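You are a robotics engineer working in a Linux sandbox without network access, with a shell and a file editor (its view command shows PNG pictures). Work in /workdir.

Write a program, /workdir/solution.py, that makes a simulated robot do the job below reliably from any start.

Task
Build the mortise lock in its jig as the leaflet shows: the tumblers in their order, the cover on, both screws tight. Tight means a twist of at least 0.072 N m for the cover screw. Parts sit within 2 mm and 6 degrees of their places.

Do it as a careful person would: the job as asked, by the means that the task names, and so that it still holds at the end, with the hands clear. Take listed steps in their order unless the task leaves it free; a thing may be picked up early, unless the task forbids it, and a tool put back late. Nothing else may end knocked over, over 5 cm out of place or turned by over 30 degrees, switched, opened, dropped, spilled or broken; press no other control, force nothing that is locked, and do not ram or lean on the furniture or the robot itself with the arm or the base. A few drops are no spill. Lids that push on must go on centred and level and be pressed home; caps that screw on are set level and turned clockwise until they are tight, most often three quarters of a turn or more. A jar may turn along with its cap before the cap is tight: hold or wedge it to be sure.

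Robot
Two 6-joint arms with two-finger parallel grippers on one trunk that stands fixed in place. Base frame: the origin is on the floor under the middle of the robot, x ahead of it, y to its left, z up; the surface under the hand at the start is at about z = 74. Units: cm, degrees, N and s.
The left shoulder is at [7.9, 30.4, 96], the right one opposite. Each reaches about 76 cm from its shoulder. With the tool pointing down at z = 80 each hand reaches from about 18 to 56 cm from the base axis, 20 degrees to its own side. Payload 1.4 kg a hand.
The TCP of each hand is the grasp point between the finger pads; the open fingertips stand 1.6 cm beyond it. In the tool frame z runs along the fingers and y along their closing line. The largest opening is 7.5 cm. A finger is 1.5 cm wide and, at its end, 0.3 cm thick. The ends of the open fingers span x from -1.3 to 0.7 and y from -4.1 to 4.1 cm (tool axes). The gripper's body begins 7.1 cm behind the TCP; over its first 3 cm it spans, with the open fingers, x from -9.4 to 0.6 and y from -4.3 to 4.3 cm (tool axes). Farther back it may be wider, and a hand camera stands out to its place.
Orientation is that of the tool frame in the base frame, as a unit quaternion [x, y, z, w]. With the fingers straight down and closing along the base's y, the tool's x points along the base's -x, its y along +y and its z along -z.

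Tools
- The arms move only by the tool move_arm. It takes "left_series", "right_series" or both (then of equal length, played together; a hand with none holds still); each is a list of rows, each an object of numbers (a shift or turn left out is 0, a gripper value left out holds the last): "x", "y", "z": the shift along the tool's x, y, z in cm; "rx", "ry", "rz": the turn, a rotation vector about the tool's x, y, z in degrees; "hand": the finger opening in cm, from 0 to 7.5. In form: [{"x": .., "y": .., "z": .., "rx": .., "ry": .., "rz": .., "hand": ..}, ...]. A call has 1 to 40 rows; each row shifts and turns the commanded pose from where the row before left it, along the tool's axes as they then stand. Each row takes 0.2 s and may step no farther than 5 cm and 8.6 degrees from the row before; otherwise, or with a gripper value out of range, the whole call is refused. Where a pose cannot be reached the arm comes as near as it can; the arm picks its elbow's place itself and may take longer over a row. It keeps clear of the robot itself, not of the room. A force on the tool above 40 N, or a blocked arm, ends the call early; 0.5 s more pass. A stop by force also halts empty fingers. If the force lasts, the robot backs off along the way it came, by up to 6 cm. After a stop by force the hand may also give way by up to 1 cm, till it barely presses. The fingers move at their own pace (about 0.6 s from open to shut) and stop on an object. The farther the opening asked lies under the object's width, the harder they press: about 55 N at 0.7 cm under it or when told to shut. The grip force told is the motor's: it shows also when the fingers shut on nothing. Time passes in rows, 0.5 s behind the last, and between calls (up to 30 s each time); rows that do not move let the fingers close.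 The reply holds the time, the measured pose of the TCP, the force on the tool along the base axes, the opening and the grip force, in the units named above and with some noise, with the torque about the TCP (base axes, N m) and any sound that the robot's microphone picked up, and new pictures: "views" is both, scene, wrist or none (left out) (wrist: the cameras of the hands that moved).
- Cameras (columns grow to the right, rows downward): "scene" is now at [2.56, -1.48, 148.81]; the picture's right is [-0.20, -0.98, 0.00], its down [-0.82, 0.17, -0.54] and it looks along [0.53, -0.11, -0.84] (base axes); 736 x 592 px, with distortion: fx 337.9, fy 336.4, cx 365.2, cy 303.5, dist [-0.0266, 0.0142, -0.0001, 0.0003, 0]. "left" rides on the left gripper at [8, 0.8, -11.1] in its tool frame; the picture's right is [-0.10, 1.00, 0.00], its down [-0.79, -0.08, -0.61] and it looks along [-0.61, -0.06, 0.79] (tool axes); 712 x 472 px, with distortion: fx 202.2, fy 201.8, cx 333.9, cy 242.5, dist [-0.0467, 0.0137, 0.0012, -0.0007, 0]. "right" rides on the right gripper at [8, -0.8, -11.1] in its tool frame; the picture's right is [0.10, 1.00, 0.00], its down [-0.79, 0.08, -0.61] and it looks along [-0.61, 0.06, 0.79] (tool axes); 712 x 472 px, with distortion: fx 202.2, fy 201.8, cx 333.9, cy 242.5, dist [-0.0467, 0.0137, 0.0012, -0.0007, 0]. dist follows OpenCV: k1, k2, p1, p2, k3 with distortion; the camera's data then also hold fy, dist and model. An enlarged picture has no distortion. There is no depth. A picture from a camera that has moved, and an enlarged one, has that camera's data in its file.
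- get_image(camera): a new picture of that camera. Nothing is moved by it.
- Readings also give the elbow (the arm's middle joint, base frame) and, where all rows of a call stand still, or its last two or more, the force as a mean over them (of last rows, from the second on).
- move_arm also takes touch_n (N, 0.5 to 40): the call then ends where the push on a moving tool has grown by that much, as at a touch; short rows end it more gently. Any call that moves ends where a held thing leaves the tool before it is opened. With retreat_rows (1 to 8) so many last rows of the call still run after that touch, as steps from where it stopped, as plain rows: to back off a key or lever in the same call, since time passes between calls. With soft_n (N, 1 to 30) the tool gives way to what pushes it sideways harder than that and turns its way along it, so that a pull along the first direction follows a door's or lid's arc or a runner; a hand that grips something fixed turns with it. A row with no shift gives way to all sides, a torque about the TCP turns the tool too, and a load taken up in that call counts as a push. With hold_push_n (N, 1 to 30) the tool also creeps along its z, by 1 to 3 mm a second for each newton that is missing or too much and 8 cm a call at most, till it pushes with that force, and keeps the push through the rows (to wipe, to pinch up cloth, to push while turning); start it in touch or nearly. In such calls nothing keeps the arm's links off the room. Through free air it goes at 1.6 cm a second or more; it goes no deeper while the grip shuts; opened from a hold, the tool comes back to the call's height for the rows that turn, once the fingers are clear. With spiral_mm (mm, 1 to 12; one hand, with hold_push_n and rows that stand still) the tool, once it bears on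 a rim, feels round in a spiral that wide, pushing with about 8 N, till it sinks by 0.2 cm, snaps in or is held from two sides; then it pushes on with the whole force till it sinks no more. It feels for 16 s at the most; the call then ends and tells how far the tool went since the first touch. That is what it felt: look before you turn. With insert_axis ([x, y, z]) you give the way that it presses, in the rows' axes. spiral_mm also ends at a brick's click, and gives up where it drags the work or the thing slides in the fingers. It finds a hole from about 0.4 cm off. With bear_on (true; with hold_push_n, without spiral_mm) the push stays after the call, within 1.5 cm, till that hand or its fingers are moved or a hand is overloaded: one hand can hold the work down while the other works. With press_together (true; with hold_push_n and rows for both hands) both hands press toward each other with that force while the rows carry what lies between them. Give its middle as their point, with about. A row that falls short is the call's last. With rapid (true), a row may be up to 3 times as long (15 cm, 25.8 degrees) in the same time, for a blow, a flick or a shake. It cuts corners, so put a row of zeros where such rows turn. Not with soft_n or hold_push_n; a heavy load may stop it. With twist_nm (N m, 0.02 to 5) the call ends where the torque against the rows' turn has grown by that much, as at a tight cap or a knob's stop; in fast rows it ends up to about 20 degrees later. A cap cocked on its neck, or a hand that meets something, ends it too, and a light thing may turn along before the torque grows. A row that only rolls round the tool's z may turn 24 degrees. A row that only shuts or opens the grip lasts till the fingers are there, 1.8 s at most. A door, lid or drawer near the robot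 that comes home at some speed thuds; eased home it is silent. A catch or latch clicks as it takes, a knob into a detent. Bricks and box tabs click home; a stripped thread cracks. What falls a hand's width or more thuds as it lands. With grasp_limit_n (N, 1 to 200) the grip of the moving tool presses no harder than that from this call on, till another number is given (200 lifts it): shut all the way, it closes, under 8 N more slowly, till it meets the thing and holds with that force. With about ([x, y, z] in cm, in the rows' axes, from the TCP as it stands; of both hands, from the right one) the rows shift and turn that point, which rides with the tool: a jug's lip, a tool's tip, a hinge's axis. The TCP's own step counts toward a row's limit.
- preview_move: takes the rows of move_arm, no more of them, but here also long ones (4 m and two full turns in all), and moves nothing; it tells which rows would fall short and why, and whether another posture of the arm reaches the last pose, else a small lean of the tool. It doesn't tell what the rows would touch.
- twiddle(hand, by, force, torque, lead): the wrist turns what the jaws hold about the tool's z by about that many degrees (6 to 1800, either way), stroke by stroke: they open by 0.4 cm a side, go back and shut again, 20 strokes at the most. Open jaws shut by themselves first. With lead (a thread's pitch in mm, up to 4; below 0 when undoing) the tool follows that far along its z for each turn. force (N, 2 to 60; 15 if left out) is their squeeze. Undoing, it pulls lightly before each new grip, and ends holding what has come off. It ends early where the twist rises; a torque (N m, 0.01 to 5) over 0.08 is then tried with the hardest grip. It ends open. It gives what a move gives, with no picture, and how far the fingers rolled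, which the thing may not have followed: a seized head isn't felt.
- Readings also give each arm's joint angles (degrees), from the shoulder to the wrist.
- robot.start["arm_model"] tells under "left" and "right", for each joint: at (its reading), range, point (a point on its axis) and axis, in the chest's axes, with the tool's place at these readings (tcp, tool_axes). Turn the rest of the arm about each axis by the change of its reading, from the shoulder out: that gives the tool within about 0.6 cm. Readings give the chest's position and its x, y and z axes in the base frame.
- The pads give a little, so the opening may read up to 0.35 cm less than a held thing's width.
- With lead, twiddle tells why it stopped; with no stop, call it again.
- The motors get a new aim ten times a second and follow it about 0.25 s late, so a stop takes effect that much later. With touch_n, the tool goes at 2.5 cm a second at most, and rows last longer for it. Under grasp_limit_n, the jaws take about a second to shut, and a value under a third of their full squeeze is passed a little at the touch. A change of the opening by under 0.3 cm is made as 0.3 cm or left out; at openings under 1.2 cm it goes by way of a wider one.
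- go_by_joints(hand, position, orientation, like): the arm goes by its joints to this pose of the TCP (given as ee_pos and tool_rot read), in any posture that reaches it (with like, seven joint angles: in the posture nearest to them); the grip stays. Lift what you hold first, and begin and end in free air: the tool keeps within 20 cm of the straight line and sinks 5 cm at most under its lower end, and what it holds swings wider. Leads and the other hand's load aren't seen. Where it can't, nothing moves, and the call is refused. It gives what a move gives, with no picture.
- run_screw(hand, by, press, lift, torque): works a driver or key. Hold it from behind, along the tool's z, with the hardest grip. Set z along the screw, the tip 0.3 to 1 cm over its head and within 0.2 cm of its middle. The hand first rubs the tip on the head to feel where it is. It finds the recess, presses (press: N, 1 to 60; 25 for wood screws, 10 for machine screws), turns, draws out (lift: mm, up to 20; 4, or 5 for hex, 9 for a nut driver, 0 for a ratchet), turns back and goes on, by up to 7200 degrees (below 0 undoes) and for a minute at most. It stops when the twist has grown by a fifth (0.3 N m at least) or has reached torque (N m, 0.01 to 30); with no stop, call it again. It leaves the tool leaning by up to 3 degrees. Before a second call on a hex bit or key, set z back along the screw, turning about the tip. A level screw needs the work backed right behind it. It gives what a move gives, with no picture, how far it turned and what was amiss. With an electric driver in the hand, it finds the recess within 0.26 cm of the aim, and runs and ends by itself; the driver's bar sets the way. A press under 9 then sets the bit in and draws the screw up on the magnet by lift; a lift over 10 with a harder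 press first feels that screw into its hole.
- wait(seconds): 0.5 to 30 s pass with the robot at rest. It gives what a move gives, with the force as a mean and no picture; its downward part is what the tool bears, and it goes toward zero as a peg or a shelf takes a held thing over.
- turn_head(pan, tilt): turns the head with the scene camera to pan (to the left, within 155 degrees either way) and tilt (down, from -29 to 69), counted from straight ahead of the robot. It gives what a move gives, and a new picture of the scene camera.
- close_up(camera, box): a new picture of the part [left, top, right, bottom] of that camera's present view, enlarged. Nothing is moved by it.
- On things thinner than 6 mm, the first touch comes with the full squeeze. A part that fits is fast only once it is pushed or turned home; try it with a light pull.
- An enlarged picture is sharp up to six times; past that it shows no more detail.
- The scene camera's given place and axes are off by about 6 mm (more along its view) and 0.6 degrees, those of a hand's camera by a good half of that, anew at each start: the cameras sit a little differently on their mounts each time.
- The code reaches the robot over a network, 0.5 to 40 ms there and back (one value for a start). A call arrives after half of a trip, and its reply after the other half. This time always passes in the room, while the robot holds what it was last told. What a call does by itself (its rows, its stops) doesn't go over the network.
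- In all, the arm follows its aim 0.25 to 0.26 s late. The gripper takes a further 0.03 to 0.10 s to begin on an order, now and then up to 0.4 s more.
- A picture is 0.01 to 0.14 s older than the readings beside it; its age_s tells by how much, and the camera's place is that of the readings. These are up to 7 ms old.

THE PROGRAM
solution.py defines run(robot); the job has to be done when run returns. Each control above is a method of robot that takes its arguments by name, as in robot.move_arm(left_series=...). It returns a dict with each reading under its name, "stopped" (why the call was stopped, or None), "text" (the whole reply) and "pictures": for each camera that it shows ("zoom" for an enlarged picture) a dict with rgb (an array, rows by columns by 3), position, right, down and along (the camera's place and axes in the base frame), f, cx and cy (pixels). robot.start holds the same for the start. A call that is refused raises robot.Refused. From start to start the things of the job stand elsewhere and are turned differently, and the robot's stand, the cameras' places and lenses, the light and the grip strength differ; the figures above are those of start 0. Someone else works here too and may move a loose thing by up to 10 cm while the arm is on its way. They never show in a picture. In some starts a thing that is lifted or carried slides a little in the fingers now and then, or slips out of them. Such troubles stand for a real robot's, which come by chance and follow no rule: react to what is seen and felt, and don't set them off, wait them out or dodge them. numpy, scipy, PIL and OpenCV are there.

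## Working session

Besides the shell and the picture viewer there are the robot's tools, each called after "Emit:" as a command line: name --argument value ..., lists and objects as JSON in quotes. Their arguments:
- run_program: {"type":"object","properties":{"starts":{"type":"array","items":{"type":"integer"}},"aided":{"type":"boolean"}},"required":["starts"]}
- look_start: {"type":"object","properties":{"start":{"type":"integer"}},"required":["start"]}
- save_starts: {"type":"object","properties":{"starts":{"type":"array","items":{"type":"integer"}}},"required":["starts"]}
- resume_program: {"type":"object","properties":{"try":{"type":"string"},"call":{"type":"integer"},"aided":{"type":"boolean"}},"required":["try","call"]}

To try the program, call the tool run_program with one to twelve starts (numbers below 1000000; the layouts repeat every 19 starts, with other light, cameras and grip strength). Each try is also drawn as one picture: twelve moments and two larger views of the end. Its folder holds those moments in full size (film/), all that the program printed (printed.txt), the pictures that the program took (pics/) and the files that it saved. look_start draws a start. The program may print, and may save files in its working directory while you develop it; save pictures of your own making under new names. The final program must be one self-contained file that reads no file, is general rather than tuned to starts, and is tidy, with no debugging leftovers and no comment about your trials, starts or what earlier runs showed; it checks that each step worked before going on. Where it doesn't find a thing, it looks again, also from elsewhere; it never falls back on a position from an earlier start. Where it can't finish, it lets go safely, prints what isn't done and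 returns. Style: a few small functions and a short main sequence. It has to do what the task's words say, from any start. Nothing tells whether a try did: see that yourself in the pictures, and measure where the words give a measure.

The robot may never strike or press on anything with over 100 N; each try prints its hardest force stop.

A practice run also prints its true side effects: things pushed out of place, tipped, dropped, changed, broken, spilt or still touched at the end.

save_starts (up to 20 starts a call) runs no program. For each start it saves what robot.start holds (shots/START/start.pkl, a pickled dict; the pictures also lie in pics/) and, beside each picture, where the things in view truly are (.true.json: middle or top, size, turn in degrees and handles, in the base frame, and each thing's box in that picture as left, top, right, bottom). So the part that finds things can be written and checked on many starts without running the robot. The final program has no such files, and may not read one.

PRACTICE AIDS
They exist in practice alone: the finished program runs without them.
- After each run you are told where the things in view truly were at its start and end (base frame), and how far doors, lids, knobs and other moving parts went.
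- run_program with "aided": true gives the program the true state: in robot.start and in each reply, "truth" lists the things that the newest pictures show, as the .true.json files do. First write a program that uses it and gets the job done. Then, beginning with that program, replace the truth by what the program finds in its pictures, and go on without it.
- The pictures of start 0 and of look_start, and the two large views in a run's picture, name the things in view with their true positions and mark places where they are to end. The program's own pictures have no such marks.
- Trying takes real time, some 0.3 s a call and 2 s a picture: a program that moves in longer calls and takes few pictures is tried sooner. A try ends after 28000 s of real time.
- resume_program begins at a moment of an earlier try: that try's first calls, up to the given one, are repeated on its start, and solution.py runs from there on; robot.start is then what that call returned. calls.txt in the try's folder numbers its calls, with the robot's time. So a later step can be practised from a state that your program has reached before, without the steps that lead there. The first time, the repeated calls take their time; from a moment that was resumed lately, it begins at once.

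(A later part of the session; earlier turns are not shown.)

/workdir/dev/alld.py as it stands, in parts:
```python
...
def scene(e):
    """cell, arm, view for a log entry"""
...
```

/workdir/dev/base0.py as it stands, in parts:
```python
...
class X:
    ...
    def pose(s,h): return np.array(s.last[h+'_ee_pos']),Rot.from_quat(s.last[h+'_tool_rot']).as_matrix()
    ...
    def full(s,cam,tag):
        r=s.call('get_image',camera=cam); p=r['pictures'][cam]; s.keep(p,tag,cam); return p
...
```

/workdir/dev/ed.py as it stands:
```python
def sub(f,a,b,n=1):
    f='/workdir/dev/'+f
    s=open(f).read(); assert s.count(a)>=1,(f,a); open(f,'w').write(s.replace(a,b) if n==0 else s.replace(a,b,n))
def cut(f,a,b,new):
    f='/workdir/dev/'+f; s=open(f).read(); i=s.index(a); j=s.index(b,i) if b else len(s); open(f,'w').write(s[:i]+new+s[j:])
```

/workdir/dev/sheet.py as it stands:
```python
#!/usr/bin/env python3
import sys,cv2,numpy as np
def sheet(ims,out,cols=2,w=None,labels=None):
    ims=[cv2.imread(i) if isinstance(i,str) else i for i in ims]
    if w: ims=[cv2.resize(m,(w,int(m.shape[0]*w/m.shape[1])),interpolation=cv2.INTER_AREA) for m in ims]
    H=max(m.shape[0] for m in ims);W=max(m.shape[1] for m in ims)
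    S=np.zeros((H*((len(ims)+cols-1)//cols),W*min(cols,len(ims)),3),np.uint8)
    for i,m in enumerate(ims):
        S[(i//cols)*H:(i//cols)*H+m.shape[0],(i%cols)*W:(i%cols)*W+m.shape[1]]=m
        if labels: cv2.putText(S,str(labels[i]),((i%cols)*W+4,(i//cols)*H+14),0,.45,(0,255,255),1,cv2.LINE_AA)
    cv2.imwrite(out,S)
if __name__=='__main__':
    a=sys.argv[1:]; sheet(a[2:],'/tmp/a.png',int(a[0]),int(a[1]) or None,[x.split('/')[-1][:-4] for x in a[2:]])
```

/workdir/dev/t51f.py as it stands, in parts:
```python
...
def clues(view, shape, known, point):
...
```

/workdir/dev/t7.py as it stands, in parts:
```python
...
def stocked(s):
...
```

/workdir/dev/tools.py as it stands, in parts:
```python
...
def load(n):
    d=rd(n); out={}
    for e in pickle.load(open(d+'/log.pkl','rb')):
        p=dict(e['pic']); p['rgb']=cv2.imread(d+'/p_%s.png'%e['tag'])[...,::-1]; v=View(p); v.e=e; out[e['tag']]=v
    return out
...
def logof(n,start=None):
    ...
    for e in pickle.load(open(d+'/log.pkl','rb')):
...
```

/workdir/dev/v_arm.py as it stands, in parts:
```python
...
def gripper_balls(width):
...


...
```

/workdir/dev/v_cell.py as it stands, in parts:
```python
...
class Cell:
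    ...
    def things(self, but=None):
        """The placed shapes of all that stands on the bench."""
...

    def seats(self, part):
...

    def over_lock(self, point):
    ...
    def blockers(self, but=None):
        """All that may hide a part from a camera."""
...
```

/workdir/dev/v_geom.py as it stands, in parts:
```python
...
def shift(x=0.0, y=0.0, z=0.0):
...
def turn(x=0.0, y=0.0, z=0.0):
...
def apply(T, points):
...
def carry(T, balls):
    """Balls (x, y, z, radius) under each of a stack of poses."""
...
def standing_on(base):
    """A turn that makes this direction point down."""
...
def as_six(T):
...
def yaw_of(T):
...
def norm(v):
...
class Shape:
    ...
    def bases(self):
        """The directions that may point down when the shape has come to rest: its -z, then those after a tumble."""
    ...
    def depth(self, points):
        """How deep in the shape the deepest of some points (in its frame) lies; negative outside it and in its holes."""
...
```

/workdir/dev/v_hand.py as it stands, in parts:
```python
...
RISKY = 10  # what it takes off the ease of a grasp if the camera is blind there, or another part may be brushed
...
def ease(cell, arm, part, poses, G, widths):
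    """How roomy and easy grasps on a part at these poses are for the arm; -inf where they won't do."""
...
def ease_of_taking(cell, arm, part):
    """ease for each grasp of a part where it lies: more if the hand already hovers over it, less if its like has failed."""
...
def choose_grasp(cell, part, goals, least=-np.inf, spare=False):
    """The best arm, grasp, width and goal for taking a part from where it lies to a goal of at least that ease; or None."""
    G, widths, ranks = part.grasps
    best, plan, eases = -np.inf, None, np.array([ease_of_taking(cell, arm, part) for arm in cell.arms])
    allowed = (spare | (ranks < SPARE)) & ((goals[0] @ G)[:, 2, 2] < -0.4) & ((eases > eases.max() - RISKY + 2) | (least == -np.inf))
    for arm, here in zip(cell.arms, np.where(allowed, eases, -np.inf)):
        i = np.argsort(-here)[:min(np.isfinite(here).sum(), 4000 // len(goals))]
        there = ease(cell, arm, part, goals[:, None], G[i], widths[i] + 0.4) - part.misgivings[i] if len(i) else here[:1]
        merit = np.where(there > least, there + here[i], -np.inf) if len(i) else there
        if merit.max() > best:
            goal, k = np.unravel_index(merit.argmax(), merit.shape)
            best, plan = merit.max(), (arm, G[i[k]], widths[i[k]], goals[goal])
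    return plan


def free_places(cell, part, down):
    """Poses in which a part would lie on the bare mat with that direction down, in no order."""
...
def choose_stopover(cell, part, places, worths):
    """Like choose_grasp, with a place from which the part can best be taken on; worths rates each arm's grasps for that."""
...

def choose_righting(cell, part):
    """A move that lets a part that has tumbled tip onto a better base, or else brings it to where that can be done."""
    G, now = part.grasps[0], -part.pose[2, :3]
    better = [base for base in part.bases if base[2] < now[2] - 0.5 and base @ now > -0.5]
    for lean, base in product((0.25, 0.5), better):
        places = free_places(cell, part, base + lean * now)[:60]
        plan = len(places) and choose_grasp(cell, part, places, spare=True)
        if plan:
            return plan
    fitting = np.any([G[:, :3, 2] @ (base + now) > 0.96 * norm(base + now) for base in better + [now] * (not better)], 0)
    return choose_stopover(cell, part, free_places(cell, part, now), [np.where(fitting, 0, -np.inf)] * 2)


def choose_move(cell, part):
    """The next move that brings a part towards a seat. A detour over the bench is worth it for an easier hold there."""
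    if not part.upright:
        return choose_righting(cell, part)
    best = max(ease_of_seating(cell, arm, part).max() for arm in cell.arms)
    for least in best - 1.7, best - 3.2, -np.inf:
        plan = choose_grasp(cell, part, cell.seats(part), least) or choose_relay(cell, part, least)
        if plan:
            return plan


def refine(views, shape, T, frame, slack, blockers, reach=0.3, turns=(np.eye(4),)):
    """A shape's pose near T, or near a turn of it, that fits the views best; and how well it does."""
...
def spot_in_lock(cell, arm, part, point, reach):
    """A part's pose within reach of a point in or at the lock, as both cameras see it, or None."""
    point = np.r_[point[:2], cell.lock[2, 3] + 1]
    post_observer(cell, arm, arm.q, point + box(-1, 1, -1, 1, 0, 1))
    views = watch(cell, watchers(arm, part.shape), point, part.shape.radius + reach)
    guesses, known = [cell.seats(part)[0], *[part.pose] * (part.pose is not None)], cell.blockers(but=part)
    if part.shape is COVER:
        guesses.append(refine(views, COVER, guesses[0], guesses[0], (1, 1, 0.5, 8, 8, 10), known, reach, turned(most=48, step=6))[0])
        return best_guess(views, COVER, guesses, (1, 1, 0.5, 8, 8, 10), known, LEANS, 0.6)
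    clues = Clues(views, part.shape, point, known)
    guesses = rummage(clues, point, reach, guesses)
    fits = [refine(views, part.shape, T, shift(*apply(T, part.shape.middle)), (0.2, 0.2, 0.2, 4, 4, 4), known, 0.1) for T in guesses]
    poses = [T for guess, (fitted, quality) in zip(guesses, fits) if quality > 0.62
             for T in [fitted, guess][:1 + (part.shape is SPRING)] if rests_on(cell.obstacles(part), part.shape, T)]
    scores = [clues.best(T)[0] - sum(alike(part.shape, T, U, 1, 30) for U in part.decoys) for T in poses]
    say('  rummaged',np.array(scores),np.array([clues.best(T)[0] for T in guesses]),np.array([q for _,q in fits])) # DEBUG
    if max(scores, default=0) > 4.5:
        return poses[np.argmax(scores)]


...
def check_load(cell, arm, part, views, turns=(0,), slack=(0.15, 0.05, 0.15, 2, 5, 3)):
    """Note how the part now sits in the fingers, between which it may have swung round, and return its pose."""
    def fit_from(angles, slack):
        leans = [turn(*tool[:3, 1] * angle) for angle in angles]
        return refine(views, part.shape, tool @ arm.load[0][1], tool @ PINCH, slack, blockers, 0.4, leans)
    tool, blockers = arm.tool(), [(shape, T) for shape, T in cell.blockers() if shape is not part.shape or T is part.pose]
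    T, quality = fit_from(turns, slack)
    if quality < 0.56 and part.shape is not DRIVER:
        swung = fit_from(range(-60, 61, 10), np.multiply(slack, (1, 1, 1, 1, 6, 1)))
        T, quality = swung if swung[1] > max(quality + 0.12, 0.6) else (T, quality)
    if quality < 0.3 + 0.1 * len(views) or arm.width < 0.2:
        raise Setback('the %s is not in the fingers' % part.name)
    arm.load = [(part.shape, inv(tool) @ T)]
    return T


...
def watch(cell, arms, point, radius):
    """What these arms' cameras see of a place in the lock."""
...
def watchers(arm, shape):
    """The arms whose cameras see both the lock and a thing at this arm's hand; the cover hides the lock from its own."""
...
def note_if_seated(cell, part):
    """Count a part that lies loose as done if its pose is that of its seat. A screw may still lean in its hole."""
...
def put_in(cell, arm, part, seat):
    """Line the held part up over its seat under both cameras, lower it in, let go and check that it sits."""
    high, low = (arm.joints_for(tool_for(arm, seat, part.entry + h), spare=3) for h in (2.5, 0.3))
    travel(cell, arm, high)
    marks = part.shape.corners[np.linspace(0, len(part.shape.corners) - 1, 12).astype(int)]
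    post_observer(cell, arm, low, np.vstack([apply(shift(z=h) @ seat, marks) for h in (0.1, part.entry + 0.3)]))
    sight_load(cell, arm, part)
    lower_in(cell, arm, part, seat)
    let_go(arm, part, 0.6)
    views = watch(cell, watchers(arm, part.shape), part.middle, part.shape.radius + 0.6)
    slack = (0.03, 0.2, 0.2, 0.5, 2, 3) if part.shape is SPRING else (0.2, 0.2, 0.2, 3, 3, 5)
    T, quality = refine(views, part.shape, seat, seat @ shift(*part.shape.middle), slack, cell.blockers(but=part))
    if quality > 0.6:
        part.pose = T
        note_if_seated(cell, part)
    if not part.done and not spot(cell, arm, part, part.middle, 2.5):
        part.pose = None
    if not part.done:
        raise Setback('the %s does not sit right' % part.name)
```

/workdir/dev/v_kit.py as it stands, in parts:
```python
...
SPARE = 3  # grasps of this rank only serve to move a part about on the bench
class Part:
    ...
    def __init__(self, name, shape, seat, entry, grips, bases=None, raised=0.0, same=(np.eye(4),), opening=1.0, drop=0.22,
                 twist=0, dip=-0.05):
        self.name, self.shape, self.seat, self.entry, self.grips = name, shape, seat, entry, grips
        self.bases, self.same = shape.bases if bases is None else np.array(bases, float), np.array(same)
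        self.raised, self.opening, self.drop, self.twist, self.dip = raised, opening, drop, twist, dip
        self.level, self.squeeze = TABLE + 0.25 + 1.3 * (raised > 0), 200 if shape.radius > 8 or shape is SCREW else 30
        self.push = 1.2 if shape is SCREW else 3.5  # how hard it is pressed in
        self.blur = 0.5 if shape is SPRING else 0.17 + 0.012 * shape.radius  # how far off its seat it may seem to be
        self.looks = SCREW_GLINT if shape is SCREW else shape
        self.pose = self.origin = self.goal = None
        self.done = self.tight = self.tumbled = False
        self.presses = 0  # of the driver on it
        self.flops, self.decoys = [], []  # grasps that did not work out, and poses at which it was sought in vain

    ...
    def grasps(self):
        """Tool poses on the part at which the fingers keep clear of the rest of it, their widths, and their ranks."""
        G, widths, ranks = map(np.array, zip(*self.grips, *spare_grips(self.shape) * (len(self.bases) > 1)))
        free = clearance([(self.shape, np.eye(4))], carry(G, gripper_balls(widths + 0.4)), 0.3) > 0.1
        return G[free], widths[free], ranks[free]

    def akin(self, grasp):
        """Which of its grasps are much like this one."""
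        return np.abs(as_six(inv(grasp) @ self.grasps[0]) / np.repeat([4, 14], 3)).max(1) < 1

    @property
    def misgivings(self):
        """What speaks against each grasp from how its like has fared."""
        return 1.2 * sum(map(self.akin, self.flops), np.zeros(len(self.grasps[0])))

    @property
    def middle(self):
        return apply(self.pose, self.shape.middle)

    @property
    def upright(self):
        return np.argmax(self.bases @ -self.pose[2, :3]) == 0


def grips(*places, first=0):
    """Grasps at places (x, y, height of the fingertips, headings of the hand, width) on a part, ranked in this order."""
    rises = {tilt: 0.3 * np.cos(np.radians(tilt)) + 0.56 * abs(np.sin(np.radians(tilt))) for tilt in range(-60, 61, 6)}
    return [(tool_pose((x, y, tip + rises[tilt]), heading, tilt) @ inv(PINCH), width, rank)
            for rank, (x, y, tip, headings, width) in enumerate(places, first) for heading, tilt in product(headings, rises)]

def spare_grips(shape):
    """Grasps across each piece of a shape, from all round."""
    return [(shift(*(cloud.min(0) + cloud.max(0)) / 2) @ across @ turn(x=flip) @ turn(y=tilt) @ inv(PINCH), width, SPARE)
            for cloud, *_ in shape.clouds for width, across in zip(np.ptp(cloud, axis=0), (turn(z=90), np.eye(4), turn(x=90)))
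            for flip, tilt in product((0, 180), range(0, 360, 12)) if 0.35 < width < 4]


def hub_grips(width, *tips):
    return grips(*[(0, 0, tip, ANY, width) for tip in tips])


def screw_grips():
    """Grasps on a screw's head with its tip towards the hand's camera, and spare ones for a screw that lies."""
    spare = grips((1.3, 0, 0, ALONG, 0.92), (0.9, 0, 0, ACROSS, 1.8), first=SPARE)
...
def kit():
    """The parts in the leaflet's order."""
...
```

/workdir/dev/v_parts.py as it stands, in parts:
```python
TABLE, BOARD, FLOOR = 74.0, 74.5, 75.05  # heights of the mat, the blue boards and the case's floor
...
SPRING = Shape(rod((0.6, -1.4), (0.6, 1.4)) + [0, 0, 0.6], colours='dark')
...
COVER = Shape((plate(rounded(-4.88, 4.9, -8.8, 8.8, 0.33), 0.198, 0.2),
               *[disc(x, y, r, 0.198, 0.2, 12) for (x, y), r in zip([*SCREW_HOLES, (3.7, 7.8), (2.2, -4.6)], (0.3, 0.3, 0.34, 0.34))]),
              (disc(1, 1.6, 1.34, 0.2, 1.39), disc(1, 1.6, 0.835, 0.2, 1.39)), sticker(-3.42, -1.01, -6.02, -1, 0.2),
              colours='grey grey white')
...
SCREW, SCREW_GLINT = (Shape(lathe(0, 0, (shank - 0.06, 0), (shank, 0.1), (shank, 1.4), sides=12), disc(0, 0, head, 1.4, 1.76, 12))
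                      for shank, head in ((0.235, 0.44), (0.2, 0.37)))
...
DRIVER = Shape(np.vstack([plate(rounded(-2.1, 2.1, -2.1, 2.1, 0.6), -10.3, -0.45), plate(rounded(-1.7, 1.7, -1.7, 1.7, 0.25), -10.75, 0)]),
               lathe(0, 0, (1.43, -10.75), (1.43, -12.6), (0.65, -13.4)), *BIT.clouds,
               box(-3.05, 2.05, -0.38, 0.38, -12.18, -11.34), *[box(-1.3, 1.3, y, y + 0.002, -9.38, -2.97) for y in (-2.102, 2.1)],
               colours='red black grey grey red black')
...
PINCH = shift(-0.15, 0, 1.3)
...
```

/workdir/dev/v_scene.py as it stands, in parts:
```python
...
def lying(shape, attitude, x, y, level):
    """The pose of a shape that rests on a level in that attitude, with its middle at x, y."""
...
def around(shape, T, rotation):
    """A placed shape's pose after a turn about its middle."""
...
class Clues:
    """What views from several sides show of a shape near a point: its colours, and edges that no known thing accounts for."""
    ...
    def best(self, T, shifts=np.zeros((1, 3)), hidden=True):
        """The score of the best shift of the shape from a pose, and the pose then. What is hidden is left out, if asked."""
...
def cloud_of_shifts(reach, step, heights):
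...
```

```bash
cd /workdir/dev; cat > /tmp/e1.py <<'E'
from ed import *
sub('v_hand.py','''    clues = Clues(views, part.shape, point, known)
''','''    clues = Clues(views, part.shape, point, known)
    if part.shape is SPRING and clues.best(guesses[0], cloud_of_shifts(0.1, 0.05, (-0.1, 0, 0.1, 0.2)))[0] > 3.5:
        return guesses[0]
''')
sub('v_hand.py','''    views = watch(cell, watchers(arm, part.shape), part.middle, part.shape.radius + 0.6)
    slack = (0.03, 0.2, 0.2, 0.5, 2, 3) if part.shape is SPRING else (0.2, 0.2, 0.2, 3, 3, 5)
    T, quality = refine(views, part.shape, seat, seat @ shift(*part.shape.middle), slack, cell.blockers(but=part))
    if quality > 0.6:
        part.pose = T
        note_if_seated(cell, part)
''','''    if part.shape is not SPRING:  # its outline fits nearly anywhere in the case
        views = watch(cell, watchers(arm, part.shape), part.middle, part.shape.radius + 0.6)
        T, quality = refine(views, part.shape, seat, seat @ shift(*part.shape.middle), (0.2, 0.2, 0.2, 3, 3, 5), cell.blockers(but=part))
        if quality > 0.6:
            part.pose = T
            note_if_seated(cell, part)
''')
sub('v_hand.py','''    T, quality = fit_from(turns, slack)
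    if quality < 0.56 and part.shape is not DRIVER:''','''    if part.shape is SPRING:  # its coils make its lean hard to see, more so from one side
        turns, slack = (0,), (*slack[:4], 0.5 if len(views) == 1 else 3, slack[5])
    T, quality = fit_from(turns, slack)
    if quality < 0.56 and part.shape not in (DRIVER, SPRING):''')
sub('v_kit.py','200 if shape.radius > 8 or shape is SCREW else 30','200 if shape in (COVER, DRIVER, SCREW, SPRING) else 30')
E
PYTHONPATH=$PYTHONPATH:. python3 /tmp/e1.py; cat t7.py | head -50; python3 - <<'E'
import sys; sys.path.insert(0,'/workdir/dev')
from alld import *
np.set_printoptions(precision=2,suppress=True,linewidth=200)
for p in kit(): print(p.name,'r%.1f'%p.shape.radius,len(p.grasps[0]),(p.grasps[2]>=SPARE).sum(),p.bases.round(2).tolist())
E
```

```text
from alld import *
import alld
alld.say=lambda *a: None
def gdesc(T):
    h=np.degrees(np.arctan2(-T[0,1],T[1,1])); return 'h%.0f t%.0f'%(h,np.degrees(np.arcsin(T[0,2]*np.cos(np.radians(h))+T[1,2]*np.sin(np.radians(h)))))
class R:
    start=pickle.load(open('/workdir/shots/0/start.pkl','rb'))
T=tops()
def stocked(s):
    c=Cell(R); top=T[s]()
    alld.survey=lambda r: top; alld.park=lambda c: None
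    f='/tmp/stock%d.pkl'%s
    if os.path.exists(f):
        d=pickle.load(open(f,'rb')); c.top=top; c.lock,c.leaflet,c.rack=d[:3]; c.rests=[(Shape(x),np.eye(4)) for x in d[3]]; c.driver.pose=c.rack@c.driver.seat
        for p,P in zip(c.parts,d[4]): p.pose=P
    else:
        take_stock(c)
        pickle.dump((c.lock,c.leaflet,c.rack,[x.corners for x,_ in c.rests],[p.pose for p in c.parts]),open(f,'wb'))
    return c
if __name__=='__main__':
  for s in (map(int,sys.argv[1:]) if sys.argv[1:] else T):
    c=stocked(s); out=[]; t0=time.time()
    others=[p for p in c.parts if p is not c.cover and p.shape is not SCREW]
    if c.cover.pose is None or any(clearance([(COVER, c.cover.pose)], carry(p.pose, p.shape.points)) < 1.5 if p.pose is not None else p.raised for p in others):
        pl=c.cover.pose is not None and choose_relay(c,c.cover); out.append('UNCOVER %s'%(pl and (pl[0].side,pl[3][:2,3].round())  ,))
        if pl: c.cover.pose=pl[3]
    for p in c.parts:
        seats=c.seats(p); o=''; t1=time.time()
        if p.pose is None: o='MISSING'
        else:
            for k in range(5):
                up=p.upright
                pl=choose_move(c,p)
                if pl is None: o+=' NONE %s'%p.middle[:2].round(); break
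                o+=pl[0].side[0]+'^'*(not up)
                if c.over_lock(pl[3][:3,3]):
                    e=pl[0].joints_for(pl[3]@pl[1])[2]
                    if e<60: o+=' e%.0f'%e
                    break
                p.pose=pl[3]
                if not up:
                    b=p.bases[np.argmax(p.bases@-p.pose[2,:3])]
                    p.pose=lying(p.shape,turn(z=yaw_of(p.pose))@standing_on(b),*p.middle[:2],TABLE)
            else: o+=' FAIL'
        if len(o)>1: out.append(p.name+' '+o+' %.0fs'%(time.time()-t1))
        p.pose=seats[0]; p.done=True
    try:
        arm,G=plan_driver(c); tw=np.eye(4); out.append("drv %s %s d%.1f tw%.0f e%.0f"%(arm.side,gdesc(G),-G[2,3],yaw_of(tw),arm.joints_for(c.driver.pose@tw@G)[2]))
    except Setback as e: out.append(str(e))
    print(s,'%.0fs'%(time.time()-t0),'; '.join(out),flush=True)
switch r1.3 212 128 [[0.0, 0.0, -1.0], [0.0, -1.0, 0.0], [0.0, 1.0, -0.0], [0.09, -0.0, 1.0], [-1.0, -0.0, -0.0], [1.0, -0.0, -0.0]]
motor r1.8 214 130 [[0.0, 0.0, -1.0], [-0.14, -0.0, 0.99], [0.0, -1.0, 0.0], [0.0, 1.0, 0.0], [1.0, -0.0, 0.0], [-1.0, 0.0, 0.0]]
latch r4.3 359 308 [[0.0, 0.0, -1.0], [0.0, 0.0, 1.0], [-0.0, -1.0, -0.0], [-0.0, 1.0, -0.0]]
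spring r1.5 222 180 [[0.0, 0.0, -1.0], [1.0, 0.0, 0.0]]
follower r2.5 591 129 [[0.0, 0.0, -1.0], [0.0, -0.0, 1.0], [-0.97, 0.26, 0.0], [0.97, 0.26, -0.0], [-0.61, 0.21, 0.77], [0.61, 0.21, 0.77], [0.38, -0.92, -0.0], [-0.38, -0.92, -0.0]]
cam r1.5 1038 148 [[0.0, 0.0, -1.0], [-0.96, -0.27, 0.0], [0.96, -0.27, 0.0], [-0.0, 0.0, 1.0], [-0.61, 0.79, -0.0], [0.61, 0.79, 0.0], [0.0, -0.63, 0.77]]
rocker r2.0 1161 189 [[0.0, 0.0, -1.0], [-0.99, 0.16, 0.0], [0.99, 0.16, 0.0], [0.0, -0.0, 1.0], [0.13, -0.99, -0.0]]
deadbolt r5.2 312 190 [[0.0, 0.0, -1.0], [-0.0, 0.0, 1.0], [-0.0, -1.0, -0.0], [-0.0, 1.0, -0.0], [-1.0, -0.0, -0.0]]
brass tumbler r2.7 117 75 [[0.0, 0.0, -1.0]]
black tumbler r2.7 117 75 [[0.0, 0.0, -1.0]]
steel tumbler r2.7 117 75 [[0.0, 0.0, -1.0]]
cover r10.0 414 0 [[0.0, 0.0, -1.0]]
left screw r1.0 263 252 [[0.98, 0.0, -0.17]]
right screw r1.0 263 252 [[0.98, 0.0, -0.17]]
```

```bash
cd /workdir/dev; cat > /tmp/e1.py <<'E'
from ed import *
sub('v_kit.py','''        return np.argmax(self.bases @ -self.pose[2, :3]) == 0
''','''        return np.argmax(self.bases @ -self.pose[2, :3]) == 0

    def unrolled(self, T):
        """Of the poses that look the same as T, the one in which its bases face down the most."""
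        rolls = [around(SPRING, np.eye(4), turn(x=a)) for a in range(0, 360 if self.shape is SPRING else 1, 4)]
        return max((T @ S @ R for S, R in product(self.same, rolls)), key=lambda U: -(self.bases @ U[2, :3]).sum())
''')
sub('v_hand.py','''        return poses[np.argmax(scores)]''','''        return part.unrolled(poses[np.argmax(scores)])''')
E
PYTHONPATH=$PYTHONPATH:. python3 /tmp/e1.py; ls /tmp/stock*.pkl | wc -l
cat > t61.py <<'E'
from t7 import *
rng=np.random.default_rng(int(sys.argv[2]) if len(sys.argv)>2 else 0)
def tip(p):
    d=-p.pose[2,:3]; b=p.bases[np.argmax(p.bases@d)]; ax=np.cross(b,d); ang=np.degrees(np.arccos(np.clip(b@d/norm(b),-1,1)))
    A=p.pose@turn(*(ax/(norm(ax)+1e-9)*ang)); A[:3,3]=0
    return lying(p.shape,A,*p.middle[:2],TABLE)
c=stocked(16)
for i in list(range(8))[int(sys.argv[1])::2]:
    p=c.parts[i]; line=p.name+':'; t0=time.time(); orig=[x.pose for x in c.parts]
    for j,x in enumerate(c.parts[:i]): x.pose=c.seats(x)[0]; x.done=True
    for k,b in enumerate(p.bases):
        if not k: continue
        places=free_places(c,p,b); places=places[np.abs(places[:,1,3])<35]; p.pose=places[rng.integers(len(places))]; o=''
        for _ in range(8):
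            up=p.upright; pl=choose_move(c,p)
            if not pl: o+='NONE'; break
            o+=pl[0].side[0]
            if c.over_lock(pl[3][:3,3]): break
            p.pose=pl[3]; p.pose=tip(p); o+=str(np.argmax(p.bases@-p.pose[2,:3]))
        else: o+='LOOP'
        line+=' %d>%s'%(k,o)
    print(line,'%.0fs'%(time.time()-t0),flush=True)
    for x,P in zip(c.parts,orig): x.pose=P; x.done=False
E
export OMP_NUM_THREADS=1 OPENBLAS_NUM_THREADS=1; (timeout 550 python3 t61.py 0 > /tmp/o0 2>&1 & timeout 550 python3 t61.py 1 > /tmp/o1 2>&1; wait); cat /tmp/o0 /tmp/o1
```

```text
13
Traceback (most recent call last):
  File "/workdir/dev/t61.py", line 7, in <module>
    c=stocked(16)
  File "/workdir/dev/t7.py", line 10, in stocked
    c=Cell(R); top=T[s]()
                   ~^^^
KeyError: 16
Traceback (most recent call last):
  File "/workdir/dev/t61.py", line 7, in <module>
    c=stocked(16)
  File "/workdir/dev/t7.py", line 10, in stocked
    c=Cell(R); top=T[s]()
                   ~^^^
KeyError: 16
```

```bash
cd /workdir/dev; ls /tmp/stock*; grep -n "def tops" -A14 tools.py
```

```text
/tmp/stock19.pkl
/tmp/stock20.pkl
/tmp/stock21.pkl
/tmp/stock22.pkl
/tmp/stock23.pkl
/tmp/stock24.pkl
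/tmp/stock25.pkl
/tmp/stock26.pkl
/tmp/stock27.pkl
/tmp/stock28.pkl
/tmp/stock30.pkl
/tmp/stock31.pkl
/tmp/stock32.pkl
53:def tops():
54-    out={}
55-    for d in sorted(glob.glob('/workdir/runs/01[4-5]_start*')):
56-        n,s=os.path.basename(d).split('_start'); out[int(s)]=lambda n=int(n),s=s: load2(n,s)['top']
57-    return out
58-def truth(s):
59-    out={}
60-    for f in glob.glob('/workdir/shots/%d/**/*.true.json'%(s%19),recursive=True):
61-        for t in json.load(open(f))['things']:
62-            k=t['name']
63-            if k in out and np.linalg.norm(np.subtract(out[k]['centre'],t['centre']))>1: k+='2'
64-            out[k]=t
65-    return out
66-
67-def logof(n,start=None):
```

```bash
cd /workdir/dev; cat > t61.py <<'E'
from alld import *
import alld
alld.say=lambda *a: None
seed=int(sys.argv[2]) if len(sys.argv)>2 else 0
rng=np.random.default_rng(seed)
def tip(p):
    d=-p.pose[2,:3]; b=p.bases[np.argmax(p.bases@d)]; ax=np.cross(b,d); ang=np.degrees(np.arccos(np.clip(b@d/norm(b),-1,1)))
    A=p.pose@turn(*(ax/(norm(ax)+1e-9)*ang)); A[:3,3]=0
    return lying(p.shape,A,*p.middle[:2],TABLE)
def at(run,start,tag):
    L=logof(run,start); c,_,_=scene(L[tag]); c.top=scene([e for t,e in L.items() if t.endswith('top')][0])[2]; return c
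if __name__=='__main__':
 for i in list(range(8))[int(sys.argv[1])::2]:
    c=at(68,['134','141','144','151'][seed%4],kit()[i].name); p=c.parts[i]; line=p.name+':'; t0=time.time()
    for k,b in enumerate(p.bases):
        if not k: continue
        places=free_places(c,p,b); places=places[np.abs(places[:,1,3])<35]; p.pose=places[rng.integers(len(places))]; o=''
        for _ in range(8):
            up=p.upright; pl=choose_move(c,p)
            if not pl: o+='NONE'; break
            o+=pl[0].side[0]
            if c.over_lock(pl[3][:3,3]): break
            p.pose=pl[3]; p.pose=tip(p); o+=str(np.argmax(p.bases@-p.pose[2,:3]))
        else: o+='LOOP'
        line+=' %d>%s'%(k,o)
    print(line,'%.0fs'%(time.time()-t0),flush=True)
E
export OMP_NUM_THREADS=1 OPENBLAS_NUM_THREADS=1; (timeout 550 python3 t61.py 0 > /tmp/o0 2>&1 & timeout 550 python3 t61.py 1 > /tmp/o1 2>&1; wait); cat /tmp/o0 /tmp/o1
```

```text
switch: 1>l0l 2>r0r 3>l1l0l 4>l0l 5>r0r 4s
latch: 1>l2l2l0l0l 2>l2l0l0l 3>l3l0l 11s
follower: 1>l6l0l 2>r0r0r 3>NONE 4>NONE 5>NONE 6>l0l 7>r0r 13s
rocker: 1>l1l0l 2>r0r 3>l4l0l 4>l0l 10s
motor: 1>l4l0l 2>NONE 3>NONE 4>l0l0r 5>r5r0r 12s
spring: 1>l1l0l 3s
cam: 1>l1l0l 2>NONE 3>l4l0l 4>r0r 5>r0r 6>NONE 15s
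deadbolt: 1>l2l0l 2>l0l 3>l0l 4>l0l 3s
```

```bash
cd /workdir/dev; cat > /tmp/e1.py <<'E'
from ed import *
sub('v_kit.py','''    """Grasps across each piece of a shape, from all round."""''','''    """Grasps across a shape and across each of its pieces, from all round."""''')
sub('v_kit.py','''            for cloud, *_ in shape.clouds for width, across in''','''            for cloud, *_ in [[shape.corners], *shape.clouds] for width, across in''')
sub('v_kit.py','if 0.35 < width < 4]','if 0.35 < width < 5]')
sub('v_hand.py','''    allowed = (spare | (ranks < SPARE)) & ((goals[0] @ G)[:, 2, 2] < -0.4) & ((eases > eases.max() - RISKY + 2) | (least == -np.inf))
''','''    lowest = (carry(goals[0] @ G, gripper_balls(widths)) @ [0, 0, 1, -1]).min(1)
    allowed = (spare | (ranks < SPARE)) & ((goals[0] @ G)[:, 2, 2] < -0.4) & (lowest > TABLE - 0.1 - part.raised)
    allowed = allowed & ((eases > eases.max() - RISKY + 2) | (least == -np.inf))
''')
E
PYTHONPATH=$PYTHONPATH:. python3 /tmp/e1.py
export OMP_NUM_THREADS=1 OPENBLAS_NUM_THREADS=1; (for s in 0 1 2; do timeout 550 python3 t61.py 0 $s; done > /tmp/o0 2>&1 & for s in 0 1 2; do timeout 550 python3 t61.py 1 $s; done > /tmp/o1 2>&1; wait); cat /tmp/o0 /tmp/o1 | sort
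```

```text
                                                                                      ~~~~~~~~~~~~^^^^^^^^^^^^^
    places=free_places(c,p,b); places=places[np.abs(places[:,1,3])<35]; p.pose=places[rng.integers(len(places))]; o=''
  File "/workdir/dev/t61.py", line 17, in <module>
  File "numpy/random/_bounded_integers.pyx", line 1334, in numpy.random._bounded_integers._rand_int64
  File "numpy/random/_generator.pyx", line 677, in numpy.random._generator.Generator.integers
Traceback (most recent call last):
ValueError: high <= 0
cam: 1>l0l 2>l0l 3>l4l4l0l0l 4>r4r0r 5>l0l 6>NONE 22s
cam: 1>l0l 2>l0l 3>r4r4r0r 4>r0r 5>r0r 6>NONE 12s
cam: 1>l1l0l 2>NONE 3>l1l0l 4>r0r 5>r0r 6>NONE 16s
deadbolt: 1>l2l0l 2>l0l 3>l0l 4>l0l 3s
deadbolt: 1>l4l0l 2>l0l 3>l0l0l 4>l0l 11s
follower: 1>l6l0l 2>NONE 3>l0l 4>l7l0l0l 5>l6l0l 6>l0l 7>r0r 12s
follower: 1>l6l0l 2>l0l0l 3>NONE 4>l4l7l0l 5>l6l0l0l 6>l0l 7>l0l0l 31s
follower: 1>l6l0l 2>r0r0r 3>NONE 4>l7l0l 5>l6l0l 6>l0l 7>r0r 15s
latch: 1>l2l0l 2>l0l 3>l3l0l0l 6s
latch: 1>l2l2l0l0l 2>l2l0l0l 3>l3l0l 11s
latch: 1>r2r2r0r0l 2>r2r0r0l 3>r0r0l 6s
motor: 1>l4l0l 2>l0l 3>l0l0l 4>r0r 5>l0l 6s
motor: 1>l4l0l 2>l2l0l0r 3>l3l0l 4>l0l0r 5>l5l0l 16s
motor: 1>l4l0l0r 2>l0l 3>l0l 4>l0l 5>l5l0l0r 11s
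rocker: 1>l0l0r 2>l0l0r 3>r4r0r 4>l0r0r 19s
rocker: 1>l1l0l0l 2>r0r 3>l4l0l 4>l0l 15s
rocker: 1>r0r 2>r2l0l 3>l4l0l0l 4>r0r0l 15s
spring: 1>l0l 1s
spring: 1>l1l0l 3s
spring: 1>r0r0l 2s
switch: 1>l0l 2>r0r 3>l1l0l 4>l0l 5>r0r 4s
switch: 1>l0l 2>r0r 3>r1r0r 4>r4l0l 5>l0l 5s
switch: 1>r1r0r 2>l0l0r 3>l1l1l0l0r 4>l0l0r 5>l0l0r 15s
```

```bash
cd /workdir/dev; cat > t62.py <<'E'
import sys; sys.argv=['',0]
from t61 import *
np.set_printoptions(precision=2,suppress=True,linewidth=200)
for i,k in (4,2),(4,3),(5,2),(5,6):
    c=at(68,'134',kit()[i].name); p=c.parts[i]; b=p.bases[k]; G,W,R=p.grasps
    for t in range(5):
        places=free_places(c,p,b); places=places[np.abs(places[:,1,3])<35]; p.pose=places[rng.integers(len(places))]
        E=np.array([ease_of_taking(c,a,p) for a in c.arms]); now=-p.pose[2,:3]
        better = [base for base in p.bases if base[2] < now[2] - 0.5 and base @ now > -0.5]
        fitting = np.any([G[:, :3, 2] @ (base + now) > 0.96 * norm(base + now) for base in better + [now] * (not better)], 0)
        pl=choose_move(c,p)
        print(p.name,k,p.middle,'yaw %.0f'%yaw_of(p.pose),'takeable',np.isfinite(E).sum(1),'widths',np.unique(W[np.isfinite(E).any(0)].round(1)),'better',len(better),'fitting',fitting.sum(),np.unique(W[fitting].round(1)),pl and pl[2])
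E
python3 t62.py
```

```text
follower 2 [51.   33.   74.82] yaw 135 takeable [7 0] widths [0.5 2.2] better 1 fitting 4 [4.7] None
follower 2 [51.   27.   74.82] yaw -85 takeable [7 0] widths [0.5 2.2] better 1 fitting 4 [4.7] 0.52
follower 2 [57.   33.   74.82] yaw 35 takeable [15  0] widths [0.5 2.2] better 1 fitting 4 [4.7] 0.52
follower 2 [57.   33.   74.82] yaw -45 takeable [4 0] widths [0.5 2.2] better 1 fitting 4 [4.7] None
follower 2 [ 54.   -15.    74.82] yaw -85 takeable [0 4] widths [0.5 2.2] better 1 fitting 4 [4.7] None
follower 3 [51.   27.   74.82] yaw -35 takeable [16  0] widths [0.5 2.2] better 1 fitting 4 [4.7] 0.52
follower 3 [57.   33.   74.82] yaw 65 takeable [6 0] widths [0.5 2.2] better 1 fitting 4 [4.7] None
follower 3 [ 54.   -15.    74.82] yaw 145 takeable [0 2] widths [2.2] better 1 fitting 4 [4.7] None
follower 3 [51.   33.   74.82] yaw 125 takeable [7 0] widths [0.5 2.2] better 1 fitting 4 [4.7] None
follower 3 [51.   27.   74.82] yaw -55 takeable [9 0] widths [0.5 2.2] better 1 fitting 4 [4.7] 0.52
cam 2 [51.   33.   74.67] yaw 176 takeable [29  0] widths [1.4 1.6] better 1 fitting 53 [1.6 2.6] 1.6
cam 2 [ 54.   -15.    74.67] yaw 76 takeable [2 6] widths [1.4] better 1 fitting 53 [1.6 2.6] 1.43
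cam 2 [51.   27.   74.67] yaw 116 takeable [21  0] widths [1.4 1.6] better 1 fitting 53 [1.6 2.6] 1.6
cam 2 [51.    9.   74.67] yaw 36 takeable [10  0] widths [1.4] better 1 fitting 53 [1.6 2.6] 1.43
cam 2 [ 48.   -33.    74.67] yaw -124 takeable [0 9] widths [1.4 1.6] better 1 fitting 53 [1.6 2.6] 1.6
cam 6 [51.   33.   74.74] yaw 130 takeable [12  0] widths [1.6] better 2 fitting 0 [] None
cam 6 [54.    0.   74.74] yaw -90 takeable [4 2] widths [1.6] better 2 fitting 0 [] None
cam 6 [ 54.   -15.    74.74] yaw 70 takeable [0 6] widths [1.6] better 2 fitting 0 [] None
cam 6 [48.   27.   74.74] yaw 90 takeable [12  0] widths [1.6] better 2 fitting 0 [] None
cam 6 [54.   -6.   74.74] yaw -90 takeable [2 4] widths [1.6] better 2 fitting 0 [] None
```

```bash
cd /workdir/dev; cat > /tmp/e1.py <<'E'
from ed import *
cut('v_kit.py','def spare_grips(shape):','def hub_grips(','''def spare_grips(shape):
    """Grasps from all round across each piece of a shape, and across all of it where that is level both on a side and upright."""
    frames = turn(z=90), np.eye(4), turn(x=90)
    spans = [((cloud.min(0) + cloud.max(0)) / 2, *across) for cloud, *_ in shape.clouds for across in zip(np.ptp(cloud, axis=0), frames)]
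    for yaw in {round(np.degrees(np.arctan2(y, x))) % 180 for x, y, z in shape.bases if abs(z) < 0.5}:
        reach = shape.corners @ turn(z=yaw)[:3, 1]
        ends = [shape.corners[np.abs(reach - end) < 0.05].mean(0) for end in (reach.min(), reach.max())]
        spans.append((np.mean(ends, 0), np.ptp(reach), turn(z=yaw)))
    return [(shift(*middle) @ across @ turn(x=flip) @ turn(y=tilt) @ inv(PINCH), width, SPARE)
            for middle, width, across in spans for flip, tilt in product((0, 180), range(0, 360, 12)) if 0.35 < width < 5]


''')
sub('v_kit.py','''    @property
    def misgivings(self):''','''    def from_above(self, pose):
        """Which of its grasps come from above when it has this pose, with the fingers off the mat."""
        G, widths, _ = self.grasps
        lowest = (carry(pose @ G, gripper_balls(widths)) @ [0, 0, 1, -1]).min(1)
        return ((pose @ G)[:, 2, 2] < -0.4) & (lowest > TABLE - 0.1 - self.raised)

    @property
    def misgivings(self):''')
sub('v_hand.py','''    lowest = (carry(goals[0] @ G, gripper_balls(widths)) @ [0, 0, 1, -1]).min(1)
    allowed = (spare | (ranks < SPARE)) & ((goals[0] @ G)[:, 2, 2] < -0.4) & (lowest > TABLE - 0.1 - part.raised)
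    allowed = allowed & ((eases > eases.max() - RISKY + 2) | (least == -np.inf))
''','''    allowed = (spare | (ranks < SPARE)) & part.from_above(goals[0]) & ((eases > eases.max() - RISKY + 2) | (least == -np.inf))
''')
cut('v_hand.py','def choose_righting(cell, part):','def choose_move(','''def choose_righting(cell, part):
    """A move that lets a part that has tumbled tip onto a better base, or else brings it to where that can be done."""
    (G, widths, _), now = part.grasps, -part.pose[2, :3]
    better = [base for base in [*part.bases, *np.eye(3)[:2], *-np.eye(3)[:2]] if base[2] < now[2] - 0.5 and base @ now > -0.5]
    stopovers, worths = free_places(cell, part, now), np.full((2, len(G)), -np.inf)
    for places in filter(len, (free_places(cell, part, base + lean * now)[:60] for lean, base in product((0.25, 0.5), better))):
        plan = choose_grasp(cell, part, places, spare=True)
        if plan:
            return plan
        i = part.from_above(places[0]) & part.from_above(lying(part.shape, part.pose, 0, 0, TABLE))
        for arm, worth in zip(cell.arms * int(i.any()), worths):
            worth[i] = np.maximum(worth[i], ease(cell, arm, part, places[:, None], G[i], widths[i] + 0.4).max(0))
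    return choose_stopover(cell, part, stopovers, worths)


''')
E
PYTHONPATH=$PYTHONPATH:. python3 /tmp/e1.py; sed -i "s/places=places\[np.abs(places\[:,1,3\])<35\]/places=places[np.abs(places[:,1,3])<45]/" t61.py
export OMP_NUM_THREADS=1 OPENBLAS_NUM_THREADS=1; (for s in 0 1 2; do timeout 550 python3 t61.py 0 $s; done > /tmp/o0 2>&1 & for s in 0 1 2; do timeout 550 python3 t61.py 1 $s; done > /tmp/o1 2>&1; wait); cat /tmp/o0 /tmp/o1 | sort
```

```text
cam: 1>l0l 2>l2l0l 3>l2l0l 4>r4r0r 5>l0l0l 6>l6l6l6l6l6l6l6l6LOOP 32s
cam: 1>l0l 2>r2r0r 3>l1l0l 4>r4r0r 5>r0r 6>r6r6r6r6r6r6r6r6LOOP 32s
cam: 1>l1l0l 2>r0r 3>r1r0r 4>r0r0l 5>r5r0r 6>r6l6l6l6l6l6l6l6LOOP 28s
deadbolt: 1>l4l0l 2>l0l 3>l0l 4>l0l 4s
deadbolt: 1>l4l0l 2>l0l 3>l0l0l 4>l0l 10s
deadbolt: 1>r1r4r0r 2>r0r 3>l0l 4>r0r 4s
follower: 1>l2l0l 2>r0r0r 3>l3l0l 4>l2l0l 5>l3l0l 6>l0l 7>r0r 17s
follower: 1>l2l0l0l 2>l0l 3>l0l 4>l2l0l0l 5>l3l0l 6>l0l 7>l0r 18s
follower: 1>r2r0r 2>r0r 3>l3l0l 4>r2r0r 5>r3r0r0l 6>l0l 7>r0r 12s
latch: 1>l1l1l1l1l1l1l1l1LOOP 2>l2l0l 3>l3l0l0l 10s
latch: 1>l1l1l1l1l1l1l1l1LOOP 2>l2l0l0l 3>l0l 12s
latch: 1>r1r1r1r1r1r1r1r1LOOP 2>r2r0r0l 3>r3r0r0l 7s
motor: 1>l4l0l0r 2>r2r0r 3>l0l0r 4>l0l 5>l0l0r 15s
motor: 1>r2r0r0l 2>r0r0l 3>r0r 4>r0r 5>l0l 7s
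motor: 1>r3r0r0r 2>r2r0r0r 3>l0l 4>l0l 5>r0r 12s
rocker: 1>l0l0r 2>l0l0r 3>l1l0l0r 4>l0l0r 23s
rocker: 1>r0r 2>r0r 3>r1r0r0r 4>l0l 13s
rocker: 1>r0r0l 2>r0r 3>r4r0r0l 4>l4l0l0l 21s
spring: 1>l0l 1s
spring: 1>l0l 1s
spring: 1>r1r0r0l 4s
switch: 1>l0l0r 2>l0l0r 3>l1l0l0r 4>l4l0l0r 5>l0l0r 15s
switch: 1>r0r 2>r0r 3>l2l0l0r 4>l0l 5>r5l0l 10s
switch: 1>r0r 2>r0r 3>r2r0r 4>r4r0r 5>r0r 6s
```

```bash
cd /workdir/dev; cat > /tmp/e1.py <<'E'
from ed import *
sub('v_hand.py','[base for base in [*part.bases, *np.eye(3)[:2], *-np.eye(3)[:2]] if base[2] < now[2] - 0.5 and base @ now > -0.5]','[base for base in part.bases if base[2] < now[2] - 0.5 and base @ now > -0.55]')
E
PYTHONPATH=$PYTHONPATH:. python3 /tmp/e1.py
export OMP_NUM_THREADS=1 OPENBLAS_NUM_THREADS=1; (for s in 0 3; do timeout 550 python3 t61.py 0 $s; done > /tmp/o0 2>&1 & for s in 0 3; do timeout 550 python3 t61.py 1 $s; done > /tmp/o1 2>&1; wait); cat /tmp/o0 /tmp/o1 | sort
```

```text
cam: 1>l0l 2>r0r 3>l1l0l 4>r0r 5>r0r 6>NONE 12s
cam: 1>l0l 2>r2r0r 3>l1l0l 4>r4r0r 5>r0r 6>NONE 24s
deadbolt: 1>l4l0l 2>l0l 3>l0l 4>l0l 4s
deadbolt: 1>l4r0r 2>l0l0r 3>l0l0r 4>l0l0r 6s
follower: 1>l2l0l 2>l0l 3>r0r 4>l2l0l0r 5>l3l0l 6>r0r0r 7>l0l 13s
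follower: 1>l2l0l 2>r0r0r 3>l3l0l 4>l2l0l 5>l3l0l 6>l0l 7>r0r 18s
latch: 1>l2l0l0l 2>l2l0l0l 3>l0l 9s
latch: 1>l2l2l0l0l 2>l2l0l0l 3>l0l 5s
motor: 1>l2l0l 2>l0l 3>l0l0r 4>r0r 5>l0l 5s
motor: 1>r3r0r0r 2>r2r0r0r 3>l0l 4>l0l 5>r0r 13s
rocker: 1>l0l0r 2>l0l 3>l1l0l0r 4>l0l 12s
rocker: 1>r0r 2>r0r 3>r1r0r0r 4>l0l 13s
spring: 1>l0l 1s
spring: 1>l0l 1s
switch: 1>l0l0r 2>l0l0r 3>l2l0l0r 4>l0l0r 5>l0l0r 11s
switch: 1>r0r 2>r0r 3>l2l0l0r 4>l0l 5>r5l0l 11s
```

```bash
cd /workdir/dev; cat > t63.py <<'E'
from t61 import *
def over(items,shape,T): return max(max(o.depth(apply(inv(U)@T,np.vstack([shape.skin,shape.inside]))),shape.depth(apply(inv(T)@U,o.skin))) for o,U in items)
def dropped(c,p,k):
    """a pose of least height near a random one"""
    seat=c.seats(p)[0]; items=c.things(but=p); items=[x for x in items if norm(x[1][:2,3]-c.lock[:2,3])<10]
    def rest(A,xy):
        lo,hi=c.lock[2,3]-.4,c.lock[2,3]+3
        for z in np.arange(hi,lo,-.3):
            if over(items,p.shape,lying(p.shape,A,*xy,z))>0: break
        lo,hi=z,z+.3
        for _ in range(3):
            z=(lo+hi)/2
            if over(items,p.shape,lying(p.shape,A,*xy,z))>0: lo=z
            else: hi=z
        T=lying(p.shape,A,*xy,hi); return apply(T,p.shape.middle)[2],T
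    A=turn(z=yaw_of(seat)+rng.normal(0,25 if k==0 else 90))@standing_on(p.bases[k]); xy=apply(seat,p.shape.middle)[:2]+rng.normal(0,1,2)
    h,T=rest(A,xy)
    for _ in range(8):
        A2=turn(*rng.normal(0,10,3))@A; xy2=xy+rng.normal(0,.2,2); h2,T2=rest(A2,xy2)
        if h2<h: h,T,A,xy=h2,T2,A2,xy2
    return T
if __name__=='__main__':
 for i in [0,1,2,3,4,5,6,7,8,9,10,12][int(sys.argv[1])::2]:
    c=at(68,['134','141','144','151'][seed%4],kit()[i].name); p=c.parts[i]; line=p.name+':'; t0=time.time()
    f='/tmp/drop%d_%d.pkl'%(i,seed)
    if not os.path.exists(f): pickle.dump([dropped(c,p,k) for k in [0,0,0,0]+list(rng.integers(0,len(p.bases),3))],open(f,'wb'))
    for T in pickle.load(open(f,'rb')):
        p.pose=p.unrolled(T); p.done=False; note_if_seated(c,p)
        if p.done: line+=' done'; continue
        pl=choose_move(c,p); n=sum(np.isfinite(ease_of_taking(c,a,p)).sum() for a in c.arms)
        line+=' %d/%d>%s'%(np.argmax(p.bases@-p.pose[2,:3]),n,'NONE' if not pl else pl[0].side[0]+'S'*int(c.over_lock(pl[3][:3,3])))
    print(line,'%.0fs'%(time.time()-t0),flush=True)
E
export OMP_NUM_THREADS=1 OPENBLAS_NUM_THREADS=1; (for s in 0; do timeout 550 python3 t63.py 0 $s; done > /tmp/o0 2>&1 & for s in 0; do timeout 550 python3 t63.py 1 $s; done > /tmp/o1 2>&1; wait); cat /tmp/o0 /tmp/o1 | sort
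```

```text
black tumbler: 0/0>NONE 0/64>rS 0/40>rS 0/28>rS 0/28>rS 0/37>rS 0/44>lS 16s
brass tumbler: 0/0>NONE 0/65>rS 0/40>rS 0/28>r 0/29>rS 0/37>rS 0/50>lS 17s
cam: 0/691>rS 0/427>rS 0/424>lS 0/433>rS 0/790>rS 5/7>r 1/36>l 26s
deadbolt: 0/157>rS 0/149>rS 0/87>rS 0/155>rS 3/15>l 3/23>l 1/38>r 8s
follower: 0/366>rS 3/18>r 0/386>rS 0/394>rS 0/375>rS 5/31>l 1/47>r 15s
latch: 0/180>lS 0/125>lS 0/141>lS 0/92>lS 1/44>l 2/41>r 3/23>l 6s
left screw: 0/223>lS 0/180>r 0/104>r 0/207>rS 0/205>r 0/209>lS 0/219>rS 17s
motor: 0/59>rS 0/50>rS 0/102>rS 0/81>rS 5/25>l 3/12>r 3/7>l 8s
rocker: 0/434>rS 0/281>rS 0/516>rS 0/620>rS 3/37>l 3/31>l 1/48>r 16s
spring: 0/0>NONE 0/54>lS 0/16>l 0/83>lS 0/93>lS 1/44>l 1/35>r 27s
steel tumbler: 0/61>rS 0/5>r 0/57>rS 0/0>NONE 0/12>r 0/63>rS 0/17>r 22s
switch: 0/46>rS 0/37>rS 0/0>NONE 0/71>rS 5/18>r 3/56>l 3/48>r 20s
```

```bash
cd /workdir/dev; cat > t64.py <<'E'
from t61 import *
np.set_printoptions(precision=2,suppress=True,linewidth=200)
for i in 0,3,8,9,10:
    c=at(68,'134',kit()[i].name); p=c.parts[i]; o=p.opening
    for T in pickle.load(open('/tmp/drop%d_0.pkl'%i,'rb')):
        p.pose=p.unrolled(T); N=[]
        for p.opening in o,.5,.2: N.append(int(sum(np.isfinite(ease_of_taking(c,a,p)).sum() for a in c.arms)))
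        if N[0]<6: print(p.name,N,as_six(inv(c.seats(p)[0])@p.pose))
E
python3 t64.py
```

```text
switch [0, 0, 0] [  1.59  -0.33   0.34  -1.13  10.04 -17.3 ]
spring [0, 0, 0] [  0.16   0.81   0.41 -16.64   9.66 121.29]
brass tumbler [0, 2, 14] [-1.24 -1.02  0.28  6.38 14.12  0.6 ]
black tumbler [0, 2, 14] [-1.24 -1.02 -0.02  6.38 14.12  0.6 ]
steel tumbler [5, 0, 2] [ -0.98  -0.46   0.48 -13.95  -9.95  25.25]
steel tumbler [0, 0, 0] [-0.65  1.17 -0.01 14.83 -3.41 -8.34]
```

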